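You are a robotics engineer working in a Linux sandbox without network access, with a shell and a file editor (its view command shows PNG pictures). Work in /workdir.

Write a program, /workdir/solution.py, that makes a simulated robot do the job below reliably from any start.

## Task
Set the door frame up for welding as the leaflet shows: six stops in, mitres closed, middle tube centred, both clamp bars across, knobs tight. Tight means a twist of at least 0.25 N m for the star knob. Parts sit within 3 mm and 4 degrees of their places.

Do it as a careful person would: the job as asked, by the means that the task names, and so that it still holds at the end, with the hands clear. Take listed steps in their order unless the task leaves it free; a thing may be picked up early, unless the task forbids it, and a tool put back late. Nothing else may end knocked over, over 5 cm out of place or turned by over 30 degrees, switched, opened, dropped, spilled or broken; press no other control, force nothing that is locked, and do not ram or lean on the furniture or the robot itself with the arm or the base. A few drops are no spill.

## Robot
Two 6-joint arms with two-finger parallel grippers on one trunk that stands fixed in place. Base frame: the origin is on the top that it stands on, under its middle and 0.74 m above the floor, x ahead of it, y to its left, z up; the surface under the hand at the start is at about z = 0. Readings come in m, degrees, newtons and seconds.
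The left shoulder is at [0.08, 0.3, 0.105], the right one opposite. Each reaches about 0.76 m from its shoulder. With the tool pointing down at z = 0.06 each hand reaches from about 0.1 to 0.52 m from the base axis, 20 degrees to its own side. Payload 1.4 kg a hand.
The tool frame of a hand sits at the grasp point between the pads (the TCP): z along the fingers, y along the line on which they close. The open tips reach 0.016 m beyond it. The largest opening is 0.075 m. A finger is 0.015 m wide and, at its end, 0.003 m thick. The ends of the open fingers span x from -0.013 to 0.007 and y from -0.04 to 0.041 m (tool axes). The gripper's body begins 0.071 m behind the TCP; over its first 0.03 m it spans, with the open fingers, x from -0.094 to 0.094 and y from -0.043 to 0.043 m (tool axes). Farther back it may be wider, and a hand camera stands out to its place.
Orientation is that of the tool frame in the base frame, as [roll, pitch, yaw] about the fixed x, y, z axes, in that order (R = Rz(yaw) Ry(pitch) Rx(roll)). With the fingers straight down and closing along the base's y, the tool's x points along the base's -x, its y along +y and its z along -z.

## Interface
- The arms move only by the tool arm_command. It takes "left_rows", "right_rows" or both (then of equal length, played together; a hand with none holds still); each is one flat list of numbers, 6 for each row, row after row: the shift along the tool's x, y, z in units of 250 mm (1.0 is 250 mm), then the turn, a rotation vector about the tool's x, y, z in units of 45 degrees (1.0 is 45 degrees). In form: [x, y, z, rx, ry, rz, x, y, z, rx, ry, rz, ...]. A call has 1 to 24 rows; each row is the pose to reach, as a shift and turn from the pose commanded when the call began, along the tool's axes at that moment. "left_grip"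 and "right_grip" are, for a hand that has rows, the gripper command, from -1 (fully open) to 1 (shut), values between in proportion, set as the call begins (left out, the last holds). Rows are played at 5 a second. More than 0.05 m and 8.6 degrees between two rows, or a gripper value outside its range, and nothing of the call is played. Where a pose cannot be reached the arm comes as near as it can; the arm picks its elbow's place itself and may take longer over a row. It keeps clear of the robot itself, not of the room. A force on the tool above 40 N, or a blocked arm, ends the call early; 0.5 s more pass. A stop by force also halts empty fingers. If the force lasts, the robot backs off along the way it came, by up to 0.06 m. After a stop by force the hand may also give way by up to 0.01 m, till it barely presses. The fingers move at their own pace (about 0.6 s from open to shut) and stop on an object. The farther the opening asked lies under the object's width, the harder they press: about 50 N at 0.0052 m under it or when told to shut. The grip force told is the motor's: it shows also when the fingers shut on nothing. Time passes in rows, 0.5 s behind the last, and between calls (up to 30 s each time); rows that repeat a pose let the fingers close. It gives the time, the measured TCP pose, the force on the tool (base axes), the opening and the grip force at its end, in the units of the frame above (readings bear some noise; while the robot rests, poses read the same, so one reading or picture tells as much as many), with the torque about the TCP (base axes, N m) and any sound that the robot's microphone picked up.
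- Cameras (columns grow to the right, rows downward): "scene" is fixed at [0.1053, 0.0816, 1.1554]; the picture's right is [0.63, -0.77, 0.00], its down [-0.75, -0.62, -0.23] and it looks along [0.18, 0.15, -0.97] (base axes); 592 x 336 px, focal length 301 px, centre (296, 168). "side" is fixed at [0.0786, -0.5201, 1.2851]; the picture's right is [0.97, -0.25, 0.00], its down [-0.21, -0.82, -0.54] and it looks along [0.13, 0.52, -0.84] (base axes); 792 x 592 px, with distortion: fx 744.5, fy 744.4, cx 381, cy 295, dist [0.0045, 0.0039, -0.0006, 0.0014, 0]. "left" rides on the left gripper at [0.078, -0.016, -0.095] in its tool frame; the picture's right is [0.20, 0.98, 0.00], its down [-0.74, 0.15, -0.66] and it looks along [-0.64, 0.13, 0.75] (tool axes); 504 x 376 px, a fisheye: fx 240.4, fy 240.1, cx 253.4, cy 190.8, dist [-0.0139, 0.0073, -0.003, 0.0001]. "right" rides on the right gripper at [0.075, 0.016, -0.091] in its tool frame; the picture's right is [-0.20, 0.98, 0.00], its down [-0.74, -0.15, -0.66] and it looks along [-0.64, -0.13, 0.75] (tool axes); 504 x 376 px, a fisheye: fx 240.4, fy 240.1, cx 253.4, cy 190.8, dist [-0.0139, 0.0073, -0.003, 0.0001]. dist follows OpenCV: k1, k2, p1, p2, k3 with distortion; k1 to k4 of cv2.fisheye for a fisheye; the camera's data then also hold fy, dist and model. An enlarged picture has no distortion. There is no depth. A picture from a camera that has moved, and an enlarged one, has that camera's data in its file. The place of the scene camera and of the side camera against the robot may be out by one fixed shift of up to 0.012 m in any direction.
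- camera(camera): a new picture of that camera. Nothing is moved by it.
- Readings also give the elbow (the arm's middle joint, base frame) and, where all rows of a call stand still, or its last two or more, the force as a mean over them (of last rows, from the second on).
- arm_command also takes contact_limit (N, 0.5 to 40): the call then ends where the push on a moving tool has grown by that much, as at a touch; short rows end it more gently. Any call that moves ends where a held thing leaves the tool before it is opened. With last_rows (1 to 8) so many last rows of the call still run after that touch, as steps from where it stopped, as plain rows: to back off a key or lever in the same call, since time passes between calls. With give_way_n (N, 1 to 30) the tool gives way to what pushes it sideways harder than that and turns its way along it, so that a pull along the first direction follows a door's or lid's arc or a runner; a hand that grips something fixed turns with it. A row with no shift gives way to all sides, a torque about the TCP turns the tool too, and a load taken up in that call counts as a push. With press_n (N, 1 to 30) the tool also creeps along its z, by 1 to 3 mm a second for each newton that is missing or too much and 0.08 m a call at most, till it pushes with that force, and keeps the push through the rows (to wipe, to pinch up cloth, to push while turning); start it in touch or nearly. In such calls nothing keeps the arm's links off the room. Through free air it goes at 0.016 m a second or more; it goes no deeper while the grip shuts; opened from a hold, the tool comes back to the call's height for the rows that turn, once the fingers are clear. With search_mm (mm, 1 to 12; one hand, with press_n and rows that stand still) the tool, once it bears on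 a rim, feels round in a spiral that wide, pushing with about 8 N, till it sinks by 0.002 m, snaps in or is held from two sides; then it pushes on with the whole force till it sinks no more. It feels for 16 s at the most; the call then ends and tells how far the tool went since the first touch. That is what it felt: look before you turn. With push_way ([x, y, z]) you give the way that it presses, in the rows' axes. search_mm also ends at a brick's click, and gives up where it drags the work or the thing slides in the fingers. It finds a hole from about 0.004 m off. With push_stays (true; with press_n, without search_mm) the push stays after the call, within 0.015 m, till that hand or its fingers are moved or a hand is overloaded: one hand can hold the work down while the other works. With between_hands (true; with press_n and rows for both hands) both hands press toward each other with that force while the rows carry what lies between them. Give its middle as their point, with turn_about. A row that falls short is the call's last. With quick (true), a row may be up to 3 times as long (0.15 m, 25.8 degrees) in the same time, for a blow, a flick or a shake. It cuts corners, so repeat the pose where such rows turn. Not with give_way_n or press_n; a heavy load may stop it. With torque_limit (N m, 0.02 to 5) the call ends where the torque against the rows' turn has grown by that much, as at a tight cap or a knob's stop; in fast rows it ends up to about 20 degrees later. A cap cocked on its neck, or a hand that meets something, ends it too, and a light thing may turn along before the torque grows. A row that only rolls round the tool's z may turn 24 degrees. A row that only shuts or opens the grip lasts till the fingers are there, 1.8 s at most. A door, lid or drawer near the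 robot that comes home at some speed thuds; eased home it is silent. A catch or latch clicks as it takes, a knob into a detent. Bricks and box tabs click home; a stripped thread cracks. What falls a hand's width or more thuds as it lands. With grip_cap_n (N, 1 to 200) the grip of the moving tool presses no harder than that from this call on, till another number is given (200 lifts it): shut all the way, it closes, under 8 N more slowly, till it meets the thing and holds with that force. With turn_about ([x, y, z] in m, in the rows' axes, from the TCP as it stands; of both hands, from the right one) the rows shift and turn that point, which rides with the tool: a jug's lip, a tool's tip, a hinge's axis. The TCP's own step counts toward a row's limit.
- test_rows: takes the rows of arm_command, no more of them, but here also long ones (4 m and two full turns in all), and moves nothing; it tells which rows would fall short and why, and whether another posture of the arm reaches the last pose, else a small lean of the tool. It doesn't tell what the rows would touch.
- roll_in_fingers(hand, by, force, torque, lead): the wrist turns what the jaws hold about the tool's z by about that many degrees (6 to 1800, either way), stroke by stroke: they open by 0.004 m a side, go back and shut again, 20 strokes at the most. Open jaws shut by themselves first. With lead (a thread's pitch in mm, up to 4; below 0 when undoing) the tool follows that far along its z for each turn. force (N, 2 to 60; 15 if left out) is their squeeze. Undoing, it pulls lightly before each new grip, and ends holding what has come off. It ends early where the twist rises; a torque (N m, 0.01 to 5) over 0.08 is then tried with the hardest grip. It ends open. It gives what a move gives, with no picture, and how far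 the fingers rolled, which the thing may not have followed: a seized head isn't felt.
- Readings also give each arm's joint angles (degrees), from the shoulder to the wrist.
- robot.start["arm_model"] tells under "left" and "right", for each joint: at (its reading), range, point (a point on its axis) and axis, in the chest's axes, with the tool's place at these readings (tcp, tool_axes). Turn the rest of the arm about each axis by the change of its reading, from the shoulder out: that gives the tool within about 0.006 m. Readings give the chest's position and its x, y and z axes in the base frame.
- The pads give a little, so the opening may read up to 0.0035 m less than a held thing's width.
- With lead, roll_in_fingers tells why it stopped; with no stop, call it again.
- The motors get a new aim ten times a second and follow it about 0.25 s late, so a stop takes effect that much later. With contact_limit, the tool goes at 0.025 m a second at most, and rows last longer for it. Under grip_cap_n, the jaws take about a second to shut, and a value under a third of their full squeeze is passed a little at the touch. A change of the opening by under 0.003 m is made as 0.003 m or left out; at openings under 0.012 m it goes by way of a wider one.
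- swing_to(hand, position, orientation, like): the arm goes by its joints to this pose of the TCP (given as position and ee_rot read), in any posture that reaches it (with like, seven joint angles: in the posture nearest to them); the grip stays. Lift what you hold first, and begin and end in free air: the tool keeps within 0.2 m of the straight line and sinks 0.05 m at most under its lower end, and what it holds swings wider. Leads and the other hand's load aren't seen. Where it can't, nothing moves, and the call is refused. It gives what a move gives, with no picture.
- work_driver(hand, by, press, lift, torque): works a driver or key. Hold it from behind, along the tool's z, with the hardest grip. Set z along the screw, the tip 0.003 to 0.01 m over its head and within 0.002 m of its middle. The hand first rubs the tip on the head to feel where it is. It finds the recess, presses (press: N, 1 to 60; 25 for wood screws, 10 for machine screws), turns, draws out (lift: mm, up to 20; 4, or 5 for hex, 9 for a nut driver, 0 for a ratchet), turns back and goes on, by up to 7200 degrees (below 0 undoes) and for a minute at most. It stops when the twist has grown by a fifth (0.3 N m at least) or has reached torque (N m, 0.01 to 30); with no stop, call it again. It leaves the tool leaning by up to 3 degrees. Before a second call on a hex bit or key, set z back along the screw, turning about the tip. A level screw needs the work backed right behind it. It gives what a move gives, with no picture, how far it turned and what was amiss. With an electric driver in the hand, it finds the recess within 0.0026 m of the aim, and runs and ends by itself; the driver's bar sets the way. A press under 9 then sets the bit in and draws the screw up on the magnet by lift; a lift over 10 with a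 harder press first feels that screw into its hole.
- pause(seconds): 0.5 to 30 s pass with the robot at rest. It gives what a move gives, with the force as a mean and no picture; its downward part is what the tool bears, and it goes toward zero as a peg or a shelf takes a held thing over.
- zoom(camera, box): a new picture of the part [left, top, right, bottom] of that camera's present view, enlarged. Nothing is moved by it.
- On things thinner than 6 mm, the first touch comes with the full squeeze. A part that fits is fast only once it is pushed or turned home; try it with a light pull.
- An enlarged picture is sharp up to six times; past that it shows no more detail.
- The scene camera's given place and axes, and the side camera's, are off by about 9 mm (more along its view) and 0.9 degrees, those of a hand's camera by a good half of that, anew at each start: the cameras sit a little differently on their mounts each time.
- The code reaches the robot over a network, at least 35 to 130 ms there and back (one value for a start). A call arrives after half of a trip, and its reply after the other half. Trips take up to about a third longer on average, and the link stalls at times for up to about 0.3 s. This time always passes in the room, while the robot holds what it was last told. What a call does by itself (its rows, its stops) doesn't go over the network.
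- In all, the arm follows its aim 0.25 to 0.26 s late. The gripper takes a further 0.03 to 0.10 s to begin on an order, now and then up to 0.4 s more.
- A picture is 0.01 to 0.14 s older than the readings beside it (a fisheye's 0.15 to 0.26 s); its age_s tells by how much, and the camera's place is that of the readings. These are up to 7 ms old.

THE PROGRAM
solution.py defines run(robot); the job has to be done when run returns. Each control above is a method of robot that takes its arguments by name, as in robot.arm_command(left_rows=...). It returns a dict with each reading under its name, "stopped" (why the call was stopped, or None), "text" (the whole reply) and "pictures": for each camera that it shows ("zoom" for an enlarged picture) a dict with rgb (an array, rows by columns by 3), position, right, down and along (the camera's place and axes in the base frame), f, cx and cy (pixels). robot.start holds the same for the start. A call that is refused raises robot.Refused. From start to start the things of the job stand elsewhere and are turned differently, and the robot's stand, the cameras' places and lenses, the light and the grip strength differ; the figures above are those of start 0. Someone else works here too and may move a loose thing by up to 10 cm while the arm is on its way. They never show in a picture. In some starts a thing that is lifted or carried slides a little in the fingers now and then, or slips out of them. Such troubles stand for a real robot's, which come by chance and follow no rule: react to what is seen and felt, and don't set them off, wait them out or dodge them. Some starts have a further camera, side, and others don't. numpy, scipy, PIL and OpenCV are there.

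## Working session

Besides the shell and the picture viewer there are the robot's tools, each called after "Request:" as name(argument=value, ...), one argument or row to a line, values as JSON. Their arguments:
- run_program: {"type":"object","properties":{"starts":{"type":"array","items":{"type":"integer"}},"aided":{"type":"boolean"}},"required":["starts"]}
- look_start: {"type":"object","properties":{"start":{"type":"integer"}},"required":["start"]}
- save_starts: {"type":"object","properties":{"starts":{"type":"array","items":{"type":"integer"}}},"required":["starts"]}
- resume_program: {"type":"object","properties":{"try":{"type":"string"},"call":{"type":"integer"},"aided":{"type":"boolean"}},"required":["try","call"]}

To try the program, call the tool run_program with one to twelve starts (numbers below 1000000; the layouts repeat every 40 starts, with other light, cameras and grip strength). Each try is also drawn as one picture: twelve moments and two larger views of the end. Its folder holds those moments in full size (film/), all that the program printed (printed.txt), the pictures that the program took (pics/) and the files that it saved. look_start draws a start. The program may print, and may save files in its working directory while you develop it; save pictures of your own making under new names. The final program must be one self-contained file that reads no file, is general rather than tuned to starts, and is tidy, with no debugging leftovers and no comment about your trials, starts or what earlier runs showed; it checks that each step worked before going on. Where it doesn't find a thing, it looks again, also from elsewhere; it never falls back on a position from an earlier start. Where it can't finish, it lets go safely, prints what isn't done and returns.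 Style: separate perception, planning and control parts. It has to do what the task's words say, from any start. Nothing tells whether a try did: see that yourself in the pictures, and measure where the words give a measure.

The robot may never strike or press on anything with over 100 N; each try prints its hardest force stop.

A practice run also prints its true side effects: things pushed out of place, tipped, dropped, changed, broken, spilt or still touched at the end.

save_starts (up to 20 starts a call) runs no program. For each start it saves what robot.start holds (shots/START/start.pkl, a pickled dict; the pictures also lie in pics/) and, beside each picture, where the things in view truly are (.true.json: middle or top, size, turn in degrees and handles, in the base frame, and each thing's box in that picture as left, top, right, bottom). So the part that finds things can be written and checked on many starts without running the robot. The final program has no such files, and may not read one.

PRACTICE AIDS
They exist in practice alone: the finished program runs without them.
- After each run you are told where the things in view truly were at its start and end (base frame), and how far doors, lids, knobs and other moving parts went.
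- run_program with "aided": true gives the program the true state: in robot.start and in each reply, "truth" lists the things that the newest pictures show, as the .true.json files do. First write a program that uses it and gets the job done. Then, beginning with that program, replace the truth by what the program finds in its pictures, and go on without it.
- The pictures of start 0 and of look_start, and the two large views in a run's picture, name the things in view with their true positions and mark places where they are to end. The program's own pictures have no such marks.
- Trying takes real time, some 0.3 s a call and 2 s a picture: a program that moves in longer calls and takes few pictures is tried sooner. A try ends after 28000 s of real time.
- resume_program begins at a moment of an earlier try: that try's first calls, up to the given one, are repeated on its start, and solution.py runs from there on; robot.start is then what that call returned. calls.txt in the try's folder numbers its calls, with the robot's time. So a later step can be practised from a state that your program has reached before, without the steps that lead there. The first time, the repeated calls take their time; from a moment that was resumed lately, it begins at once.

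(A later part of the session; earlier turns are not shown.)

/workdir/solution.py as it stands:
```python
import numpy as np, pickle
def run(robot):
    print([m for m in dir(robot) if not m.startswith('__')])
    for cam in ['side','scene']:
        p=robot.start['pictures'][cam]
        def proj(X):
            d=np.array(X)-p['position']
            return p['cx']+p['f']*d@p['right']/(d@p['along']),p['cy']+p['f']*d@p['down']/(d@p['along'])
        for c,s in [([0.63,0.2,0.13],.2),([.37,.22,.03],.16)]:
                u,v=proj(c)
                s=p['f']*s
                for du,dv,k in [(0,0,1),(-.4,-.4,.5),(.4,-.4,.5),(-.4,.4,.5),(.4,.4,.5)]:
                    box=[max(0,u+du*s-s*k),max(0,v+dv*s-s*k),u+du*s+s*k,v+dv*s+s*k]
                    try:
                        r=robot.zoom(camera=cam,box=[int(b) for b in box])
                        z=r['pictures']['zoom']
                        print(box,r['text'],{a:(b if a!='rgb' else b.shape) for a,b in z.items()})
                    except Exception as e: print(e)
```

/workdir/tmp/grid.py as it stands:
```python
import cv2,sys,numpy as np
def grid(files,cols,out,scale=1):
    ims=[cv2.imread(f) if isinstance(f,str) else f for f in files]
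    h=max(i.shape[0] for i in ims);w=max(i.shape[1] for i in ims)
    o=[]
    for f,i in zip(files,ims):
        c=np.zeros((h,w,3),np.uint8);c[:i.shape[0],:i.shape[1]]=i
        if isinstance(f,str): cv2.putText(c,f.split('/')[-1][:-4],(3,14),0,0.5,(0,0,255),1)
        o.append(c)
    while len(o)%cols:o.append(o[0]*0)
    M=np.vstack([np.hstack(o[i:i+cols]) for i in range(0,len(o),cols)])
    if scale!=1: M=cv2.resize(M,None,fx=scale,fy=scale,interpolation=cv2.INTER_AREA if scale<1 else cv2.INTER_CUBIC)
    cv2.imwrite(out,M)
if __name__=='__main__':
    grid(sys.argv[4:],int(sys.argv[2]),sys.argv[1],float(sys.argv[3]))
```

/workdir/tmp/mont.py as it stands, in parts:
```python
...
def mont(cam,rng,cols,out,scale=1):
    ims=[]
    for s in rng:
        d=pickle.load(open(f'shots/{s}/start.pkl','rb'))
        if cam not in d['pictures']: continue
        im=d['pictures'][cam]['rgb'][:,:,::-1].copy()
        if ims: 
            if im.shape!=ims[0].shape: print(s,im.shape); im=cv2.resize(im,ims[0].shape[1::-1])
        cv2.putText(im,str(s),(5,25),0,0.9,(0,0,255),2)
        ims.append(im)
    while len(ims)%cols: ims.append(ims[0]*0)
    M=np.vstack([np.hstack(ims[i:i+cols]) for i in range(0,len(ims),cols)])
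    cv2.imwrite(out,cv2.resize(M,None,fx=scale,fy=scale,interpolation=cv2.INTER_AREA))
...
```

View /workdir/tmp/a.png

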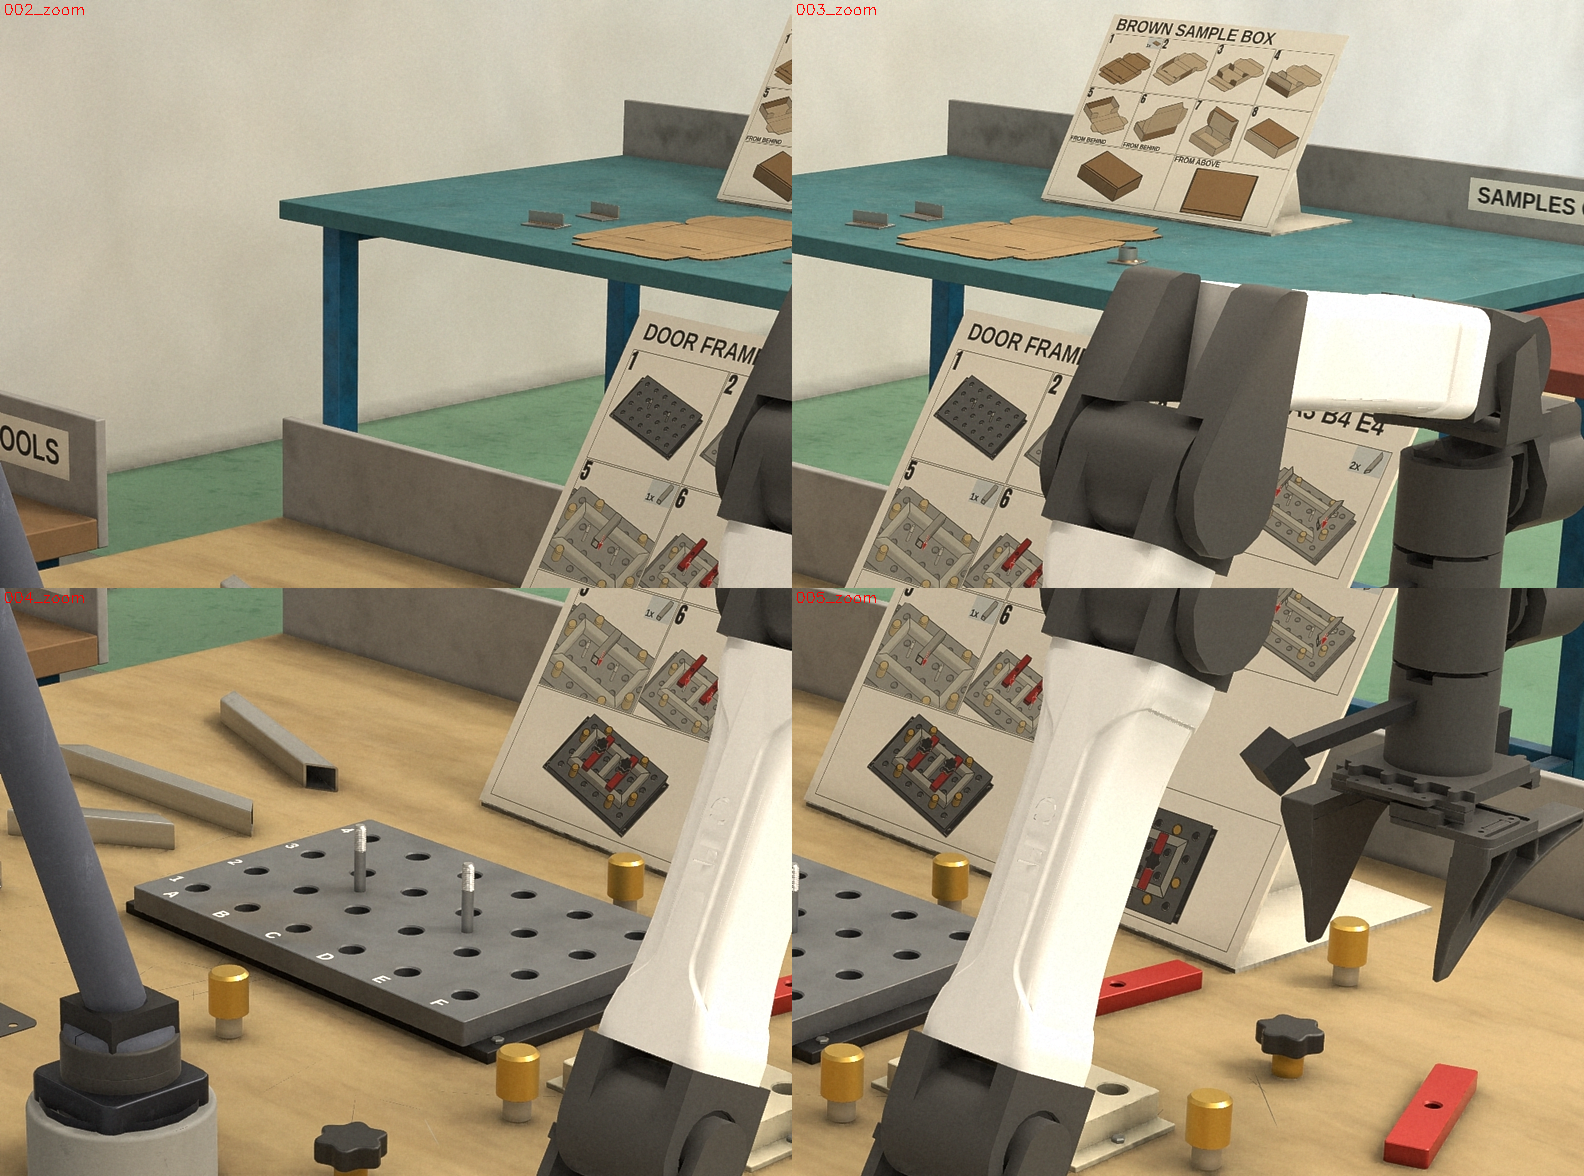

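View /workdir/tmp/b.png

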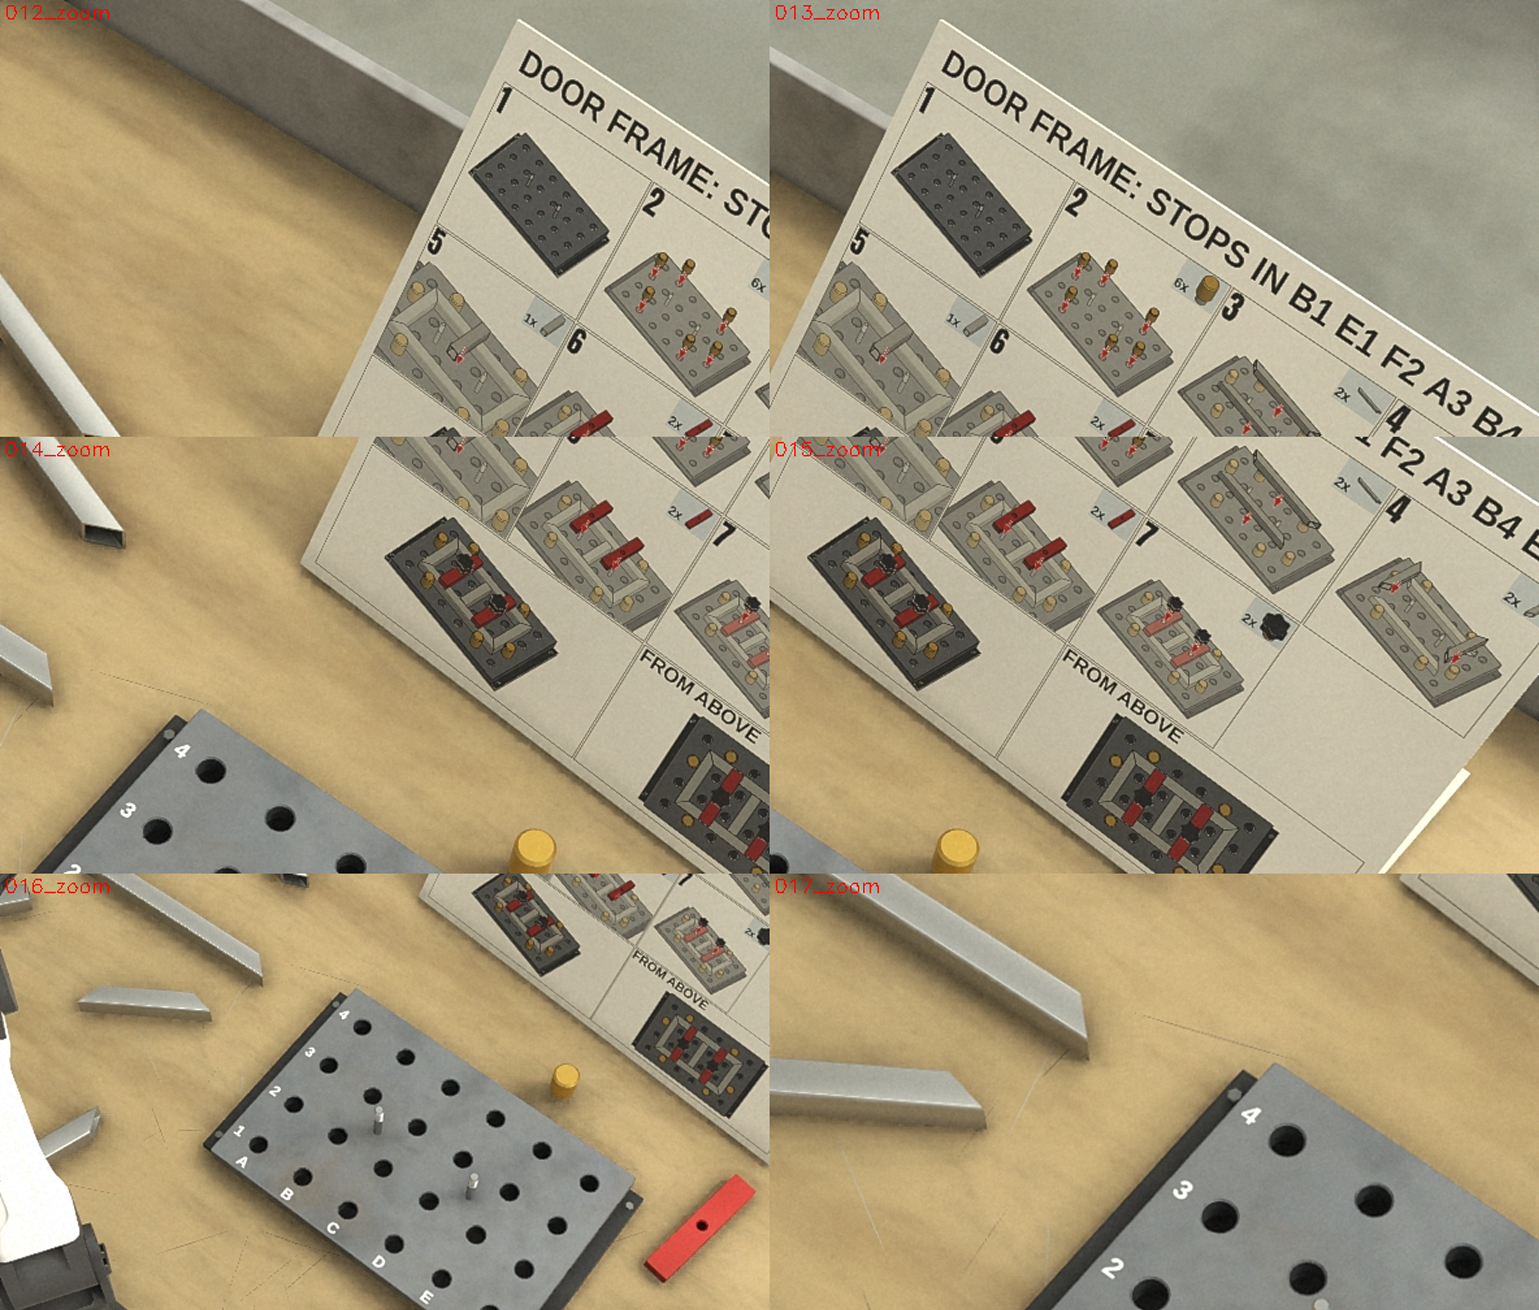

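```bash
cd /workdir; mkdir -p dev; cat > dev/cam0.py <<'E'
import numpy as np, cv2, pickle, json
def project(p,X):
    d=np.asarray(X,float)-np.asarray(p['position'])
    x,y,z=d@np.asarray(p['right']),d@np.asarray(p['down']),d@np.asarray(p['along'])
    f=p['f'];fy=p.get('fy',f);m=p.get('model')
    if m=='fisheye':
        r=np.hypot(x,y)+1e-12;t=np.arctan2(r,z);k=p['dist']
        td=t*(1+k[0]*t**2+k[1]*t**4+k[2]*t**6+k[3]*t**8)
        a,b=x/r*td,y/r*td
    else:
        a,b=x/z,y/z
        if m:
            k=p['dist'];r2=a*a+b*b;s=1+k[0]*r2+k[1]*r2**2+k[4]*r2**3
            a,b=a*s+2*k[2]*a*b+k[3]*(r2+2*a*a),b*s+k[2]*(r2+2*b*b)+2*k[3]*a*b
    return np.stack([p['cx']+f*a,p['cy']+fy*b],-1)
def ortho(p,z,x0,x1,y0,y1,res):
    X,Y=np.meshgrid(np.arange(x1,x0,-res),np.arange(y1,y0,-res),indexing='ij')
    uv=project(p,np.stack([X,Y,X*0+z],-1)).astype(np.float32)
    return cv2.remap(p['rgb'],uv[...,0]-.5,uv[...,1]-.5,cv2.INTER_CUBIC)
def load(path):
    p=json.load(open(path+'.json'));p={k:(np.array(v) if isinstance(v,list) else v) for k,v in p.items()}
    p['rgb']=cv2.imread(path+'.png')[:,:,::-1].copy();return p
def start(s): return pickle.load(open(f'/workdir/shots/{s}/start.pkl','rb'))
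E
cat > tmp/o.py <<'E'
import sys;sys.path[:0]=['dev','tmp']
from cam0 import *
from grid import grid
for k in range(2):
    ims=[]
    for s in range(20*k,20*k+20):
        im=ortho(start(s)['pictures']['scene'],0.02,-0.05,0.8,-0.8,0.8,0.0034)[:,:,::-1].copy()
        cv2.putText(im,str(s),(5,20),0,0.7,(0,0,255),2)
        for y in(.3,-.3): cv2.circle(im,(int((0.8-y)/.0034),int((0.8-.06)/.0034)),int(.46/.0034),(255,0,0),1)
        ims.append(im)
    grid(ims,4,f'tmp/o{k}.png')
E
python3 tmp/o.py
```

```text
(no output)
```

View /workdir/tmp/o0.png

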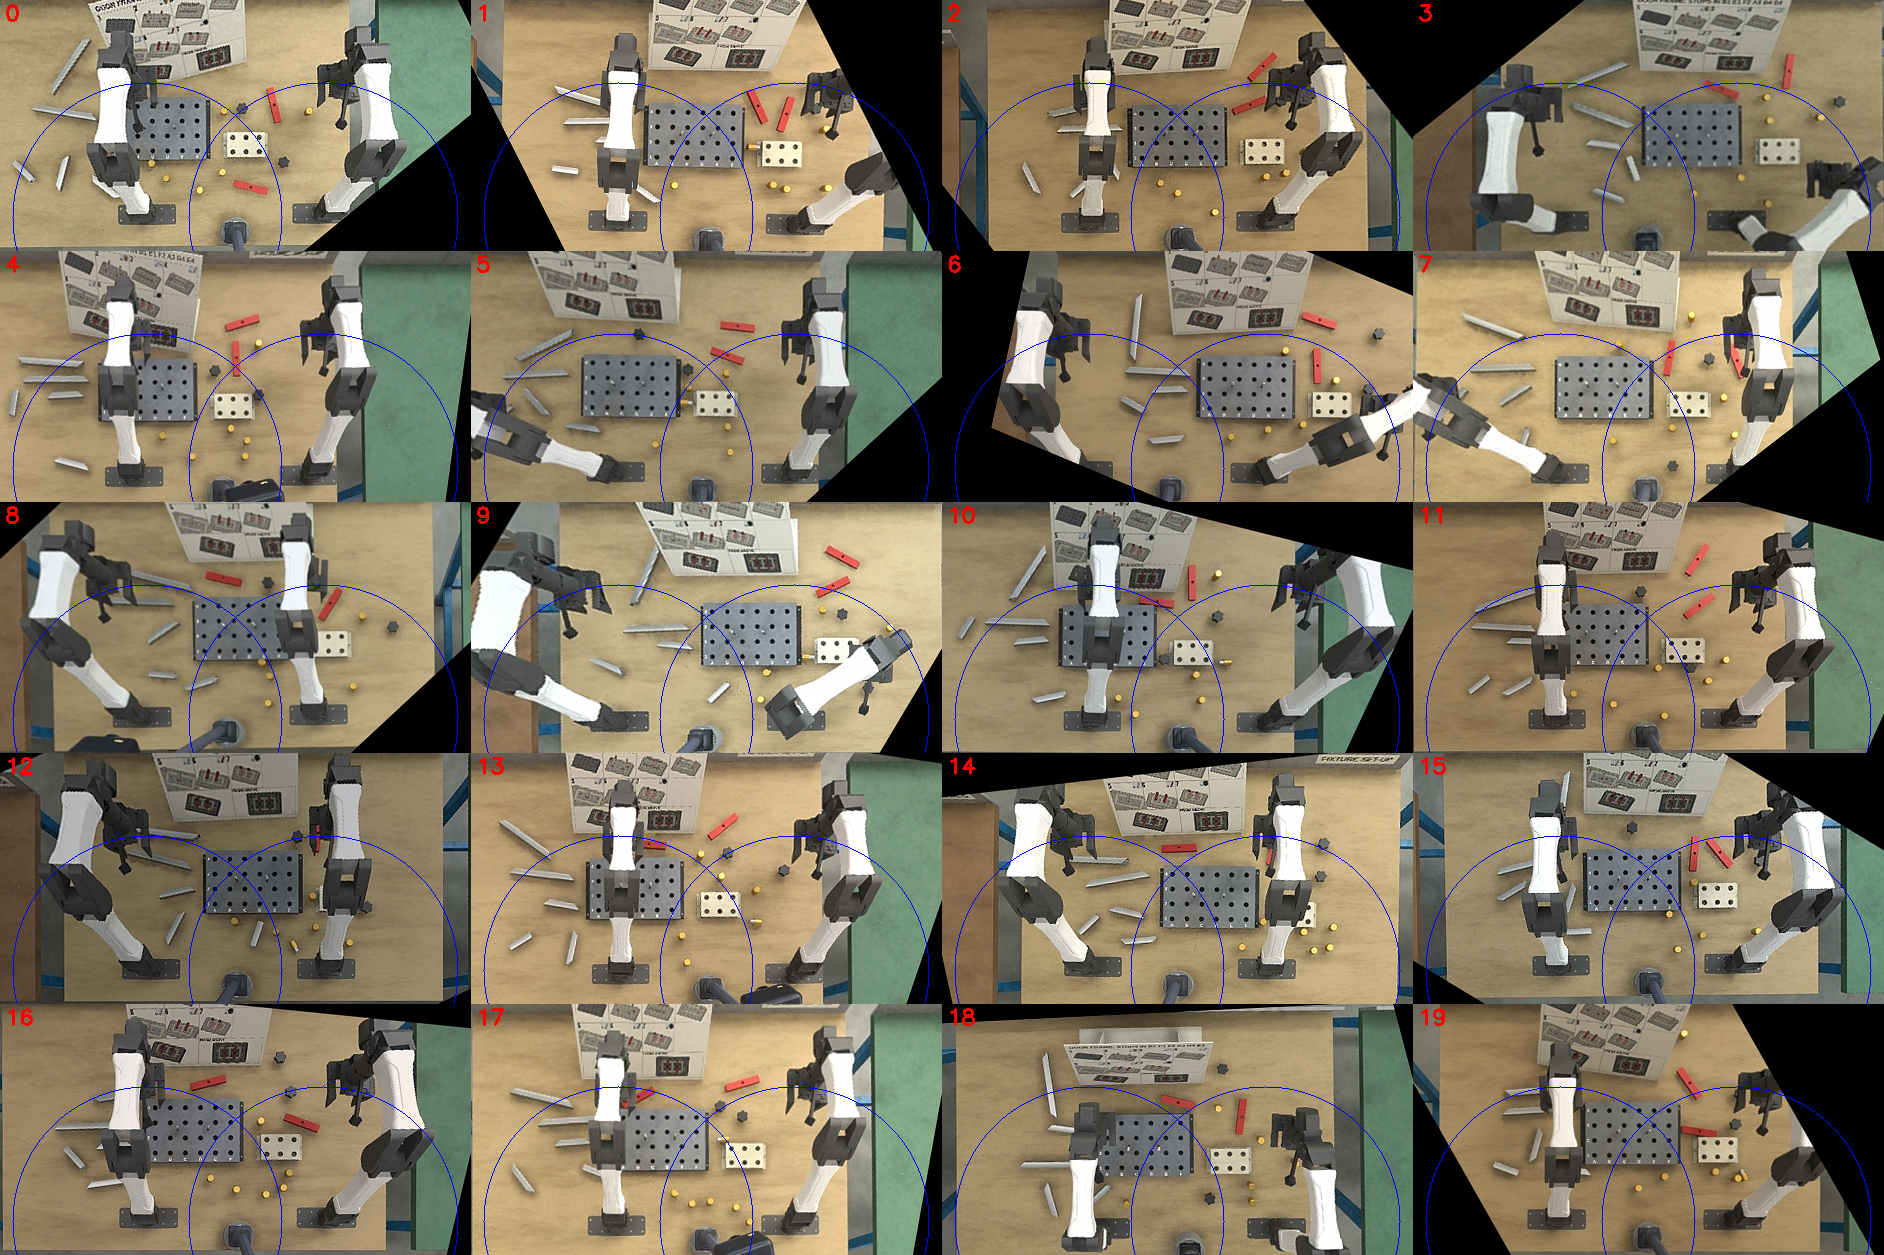

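View /workdir/tmp/o1.png

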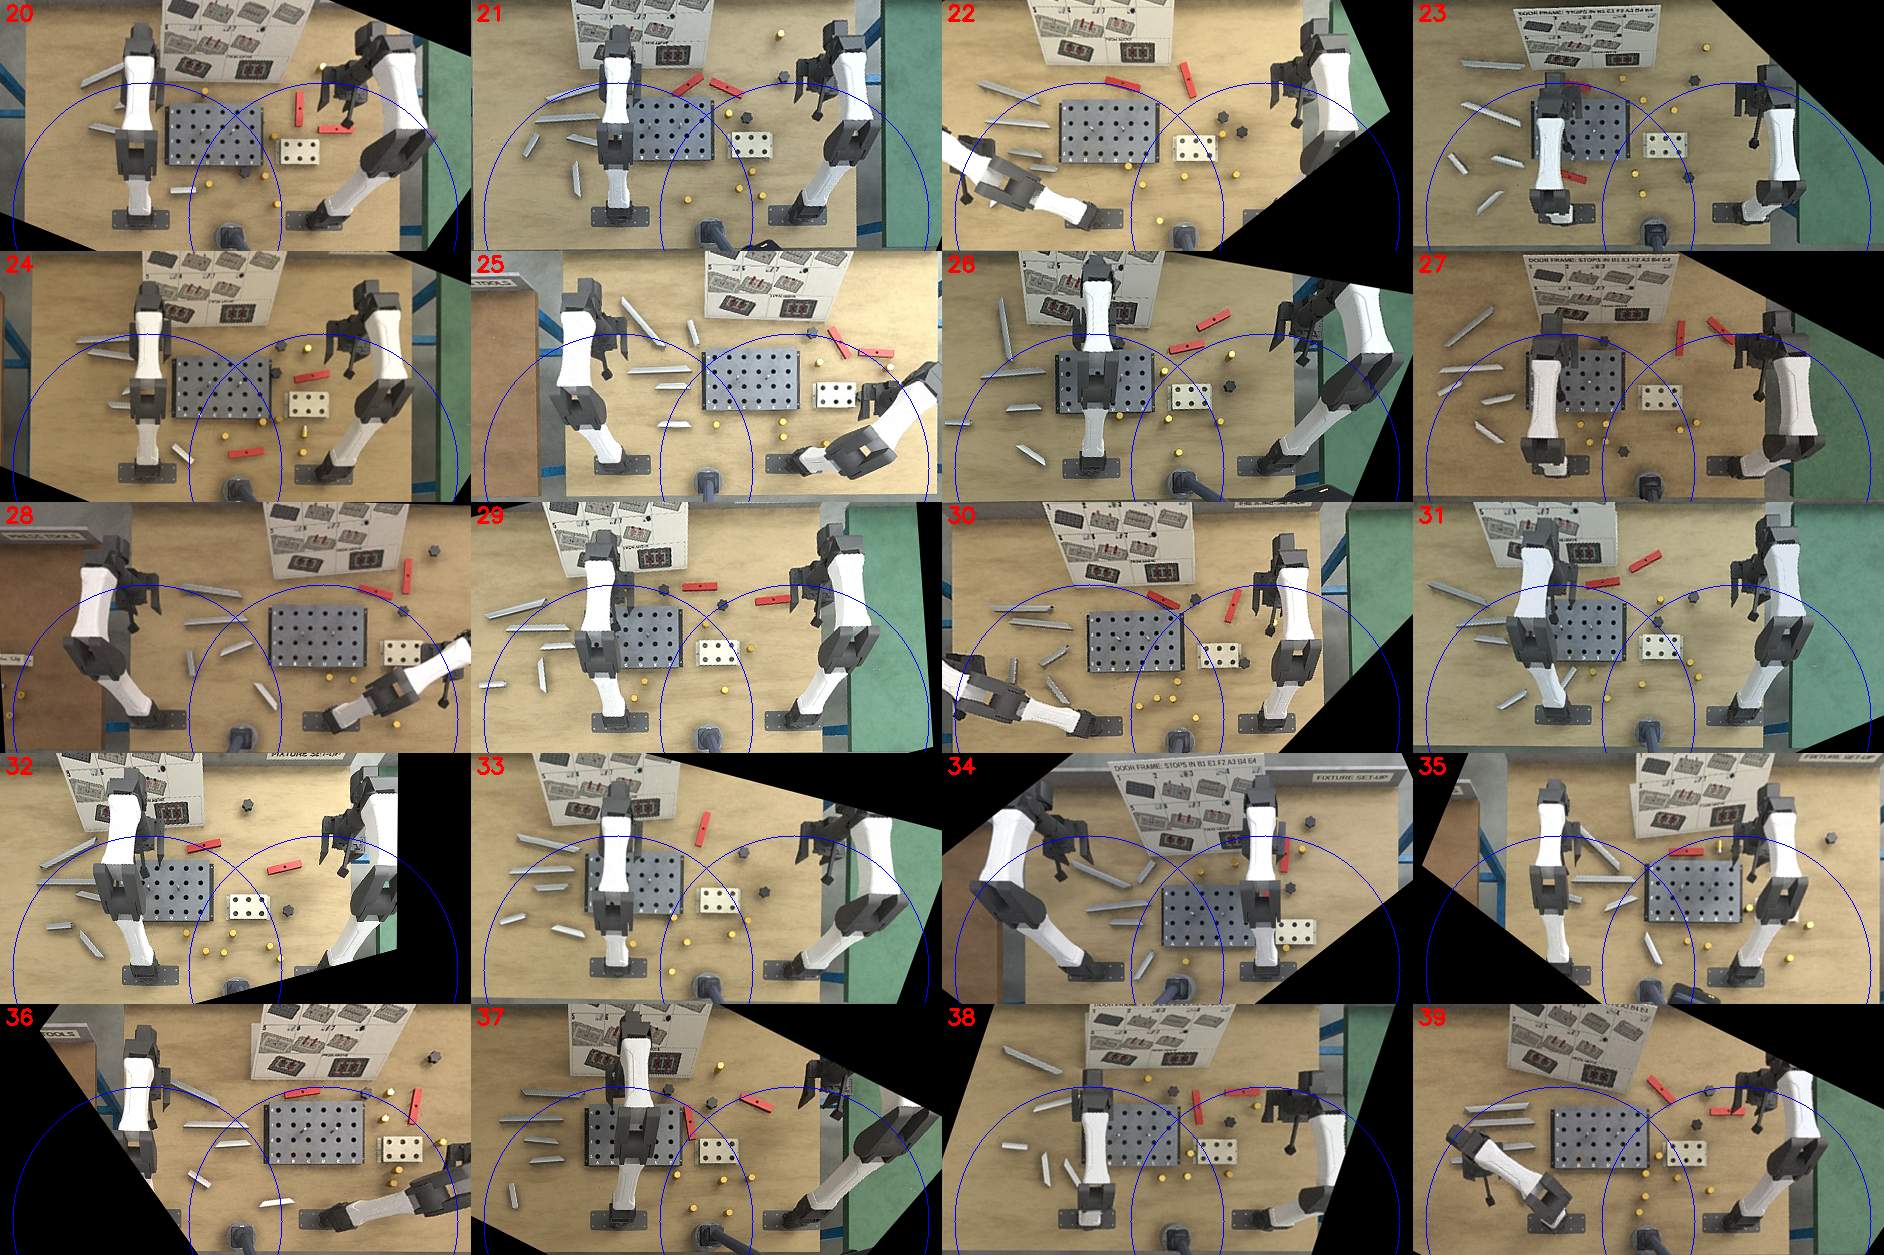

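```bash
cd /workdir; cat > dev/x0.py <<'E'
import numpy as np, cv2, pickle, time
from scipy.spatial.transform import Rotation as Rot
def pose(R,p):
    T=np.eye(4);T[:3,:3]=R;T[:3,3]=p;return T
def inv(T): return pose(T[:3,:3].T,-T[:3,:3].T@T[:3,3])
def rv(v): return Rot.from_rotvec(v).as_matrix()
def down(yaw=0,tilt=(0,0)):
    return rv(np.radians([tilt[0],tilt[1],0]))@rv([0,0,np.radians(yaw)])@np.diag([-1.,1,-1])
def read(r,h): return pose(Rot.from_euler('xyz',r[h+'_ee_rot'],degrees=True).as_matrix(),r[h+'_position'])
def fk(m,q,chest=(0,0,0.105)):
    T=np.eye(4)
    for i in range(7):
        if i==2: continue
        R=rv(np.array(m['axis'][i])*np.radians(q[i]-m['at'][i]));p=np.array(m['point'][i])
        T=T@pose(R,p-R@p)
    T=T@pose(np.array(m['tool_axes']).T,m['tcp']);T[:3,3]+=chest
    return T
def diff(A,B):
    return np.round((B[:3,3]-A[:3,3])*1000,1),np.round(np.degrees(Rot.from_matrix(B[:3,:3]@A[:3,:3].T).as_rotvec()),2)
class Arm:
    def __init__(s,robot,h):
        s.r=robot;s.h=h;s.cmd=read(robot.start,h);s.m=robot.start.get('arm_model',{}).get(h);s.last=robot.start
    def swing(s,T):
        s.last=s.r.swing_to(hand=s.h,position=list(map(float,T[:3,3])),orientation=list(map(float,Rot.from_matrix(T[:3,:3]).as_euler('xyz',degrees=True))))
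        s.cmd=T.copy();return s.last
    def move(s,T,n=None,grip=None,hold=0,**k):
        D=inv(s.cmd)@T;w=Rot.from_matrix(D[:3,:3]).as_rotvec()
        n=max(n or 1,int(np.ceil(max(np.linalg.norm(D[:3,3])/.045,np.linalg.norm(w)/np.radians(8)))))
        rows=[]
        for i in list(range(1,n+1))+[n]*hold: rows+=list(D[:3,3]*i/n/.25)+list(w*i/n/np.radians(45))
        k[s.h+'_rows']=[float(x) for x in rows]
        if grip is not None:k[s.h+'_grip']=grip
        s.last=s.r.arm_command(**k);s.cmd=T.copy();return s.last
    @property
    def T(s): return read(s.last,s.h)
    @property
    def q(s): return np.array(s.last[s.h+'_joint angles'])
E
cat > dev/e1.py <<'E'
def run(robot):
    L=Arm(robot,'left')
    t=time.time()
    T=pose(down(),[.35,.2,.13])
    r=L.swing(T);print(r['text'],r['pictures'].keys() if 'pictures' in r else None,time.time()-t)
    print(diff(T,L.T),diff(fk(L.m,L.q),L.T))
    t=time.time();r=L.move(T);print(r['text'],r['pictures'].keys(),time.time()-t)
    for d in [(0,0,0),(.03,0,0),(0,0,0),(-.03,0,0),(0,0,0),(0,.03,0),(0,0,0),(0,-.03,0),(0,0,0),(0,0,.03),(0,0,0),(0,0,-.03),(0,0,0)]+[(.001*i,0,0) for i in range(1,9)]+[(.008,.001*i,0) for i in range(1,14)]:
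        U=T.copy();U[:3,3]+=d
        t=time.time();r=L.move(U)
        print(d,diff(T,L.T),diff(fk(L.m,L.q),L.T)[0],L.q,r['left_force'],r['time'],round(time.time()-t,2))
    r=robot.pause(seconds=2);print(diff(T,read(r,'left')),r['text'])
    print(robot.test_rows(left_rows=[-1,0,0,0,0,0])['text'])
    t=time.time();r=robot.camera(camera='left');print(r.keys(),r['text'],time.time()-t)
    t=time.time();r=robot.zoom(camera='left',box=[152,90,352,240]);print(r.keys(),r['text'],time.time()-t,{a:(b if a!='rgb' else b.shape) for a,b in r['pictures']['zoom'].items()})
    t=time.time();r=robot.zoom(camera='left',box=[0,0,504,376]);print(r.keys(),r['text'],time.time()-t,{a:(b if a!='rgb' else b.shape) for a,b in r['pictures']['zoom'].items()})
    t=time.time();r=robot.zoom(camera='left',box=[52,20,152,95]);print(r.keys(),r['text'],time.time()-t,{a:(b if a!='rgb' else b.shape) for a,b in r['pictures']['zoom'].items()})
E
cat dev/x0.py dev/e1.py > solution.py
```

```text
(no output)
```

Request:
run_program(
  starts=[7],
)

```text
start 7: the program ran to its end; ended at 31 s after 42 calls; force stops 0; side effects: none; picture: runs/006_start7/film.png
truly, at the start (base frame, m): round stop middle [0.21, -0.083, 0.021], turned -18.0 degrees; round stop middle [0.188, -0.292, 0.021], turned -99.0 degrees; round stop middle [0.492, 0.097, 0.021], turned -87.0 degrees; round stop middle [0.167, 0.114, 0.021], turned 26.0 degrees; round stop middle [0.588, -0.147, 0.021], turned -105.0 degrees; round stop middle [0.313, -0.256, 0.021], turned 99.0 degrees; long frame tube middle [0.556, 0.528, 0.01], turned 70.0 degrees; long frame tube middle [0.417, 0.494, 0.01], turned -88.0 degrees; short frame tube middle [0.327, 0.453, 0.01], turned -57.0 degrees; short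 frame tube middle [0.156, 0.423, 0.01], turned 162.0 degrees; middle tube middle [0.312, 0.647, 0.01], turned 142.0 degrees; clamp bar middle [0.458, -0.073, 0.006], turned 81.0 degrees; clamp bar middle [0.448, -0.305, 0.006], turned -69.0 degrees; star knob middle [0.084, -0.086, 0.015], turned -86.0 degrees; star knob middle [0.448, -0.208, 0.015], turned 110.0 degrees
truly, at the end (base frame, m): round stop middle [0.21, -0.083, 0.021], turned -18.0 degrees; round stop middle [0.188, -0.292, 0.021], turned -99.0 degrees; round stop middle [0.492, 0.097, 0.021], turned -87.0 degrees; round stop middle [0.167, 0.114, 0.021], turned 26.0 degrees; round stop middle [0.588, -0.147, 0.021], turned -105.0 degrees; round stop middle [0.313, -0.256, 0.021], turned 99.0 degrees; long frame tube middle [0.556, 0.528, 0.01], turned 70.0 degrees; long frame tube middle [0.417, 0.494, 0.01], turned -88.0 degrees; short frame tube middle [0.327, 0.453, 0.01], turned -57.0 degrees; short frame tube middle [0.156, 0.423, 0.01], turned 162.0 degrees; middle tube middle [0.312, 0.647, 0.01], turned 142.0 degrees; clamp bar middle [0.458, -0.073, 0.006], turned 81.0 degrees; clamp bar middle [0.448, -0.305, 0.006], turned -69.0 degrees; star knob middle [0.084, -0.086, 0.015], turned -86.0 degrees; star knob middle [0.448, -0.208, 0.015], turned 110.0 degrees; door frame leaflet middle [0.661, 0.109, 0.133], turned -95.0 degrees
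 15.3] [-1.5, -0.1, -1.3] 27.8 0.28
(0.008, 0.013000000000000001, 0) (array([ 9.6,  6.6, -0.4]), array([-0.7, -0.6,  0.3])) [ 0.  -0.2 -0.3] [14.9 17.8  0.  82.7 78.7 89.5 15.2] [-0.8, -1.0, -1.3] 28.6 0.21
(array([ 9.4,  7. , -0.4]), array([-0.7, -0.6,  0.3])) time: 31.1
left_position: [0.3594, 0.207, 0.1296]
left_ee_rot: [-179.3, 0.6, -179.7]
left_force: [-0.7, -0.8, 0.7]
left_mean force: [-0.46, -0.41, -0.49]
left_ft_torque: [-0.04, -0.03, 0.03]
left_width: 0.075
left_gripper_force: 0.0
left_joint angles: [14.8, 17.8, 0.0, 82.7, 78.7, 89.5, 15.1]
left_elbow: [0.1571, 0.274, 0.3561]
right_position: [0.3999, -0.2937, 0.1224]
right_ee_rot: [179.1, -0.3, 179.3]
right_force: [-0.1, 0.1, 0.0]
right_mean force: [0.0, -0.09, -0.05]
right_ft_torque: [0.03, -0.01, 0.01]
right_width: 0.075
right_gripper_force: 0.1
right_joint angles: [0.5, 25.5, 0.0, 73.9, 80.9, 89.1, 1.2]
right_elbow: [0.1941, -0.2992, 0.3429]
chest position: [0.0001, -0.0001, 0.1049]
chest axes: [[1.0, 0.0, 0.0], [0.0, 1.0, 0.0], [0.0, 0.0, 1.0]]
left hand would fall short: row 1 (row 1: joint 4 at its end (1 is at the shoulder); short by 0.178 m and 0.0 degrees; no clear posture reaches the last pose from here)
dict_keys(['stopped', 'text', 'taken', 'pictures']) taken 0.7019336223602295
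dict_keys(['stopped', 'text', '2.21 times; it has an f, cx and cy of its own', 'pictures']) 2.21 times; it has an f, cx and cy of its own 0.4201180934906006 {'position': array([0.2812, 0.1929, 0.2238]), 'right': array([-0.2069,  0.9783, -0.0145]), 'down': array([0.7308, 0.1644, 0.6625]), 'along': array([ 0.6505,  0.1264, -0.7489]), 'f': 530.7, 'cx': 255.9, 'cy': 320.4, 'age_s': 0.195, 'rgb': (504, 504, 3)}
dict_keys(['stopped', 'text', '0.49 times; it has an f, cx and cy of its own', 'pictures']) 0.49 times; it has an f, cx and cy of its own 0.4304666519165039 {'position': array([0.2812, 0.1929, 0.2238]), 'right': array([-0.2069,  0.9782, -0.0145]), 'down': array([0.7308, 0.1644, 0.6625]), 'along': array([ 0.6505,  0.1264, -0.7489]), 'f': 117.5, 'cx': 251.8, 'cy': 251.8, 'age_s': 0.198, 'rgb': (504, 504, 3)}
dict_keys(['stopped', 'text', '1.97 times; it has an f, cx and cy of its own', 'pictures']) 1.97 times; it has an f, cx and cy of its own 0.37350916862487793 {'position': array([0.2812, 0.1929, 0.2238]), 'right': array([-0.2069,  0.9782, -0.0145]), 'down': array([0.7308, 0.1644, 0.6625]), 'along': array([ 0.6505,  0.1264, -0.7489]), 'f': 474.2, 'cx': 731.1, 'cy': 669.7, 'age_s': 0.178, 'rgb': (504, 504, 3)}
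```

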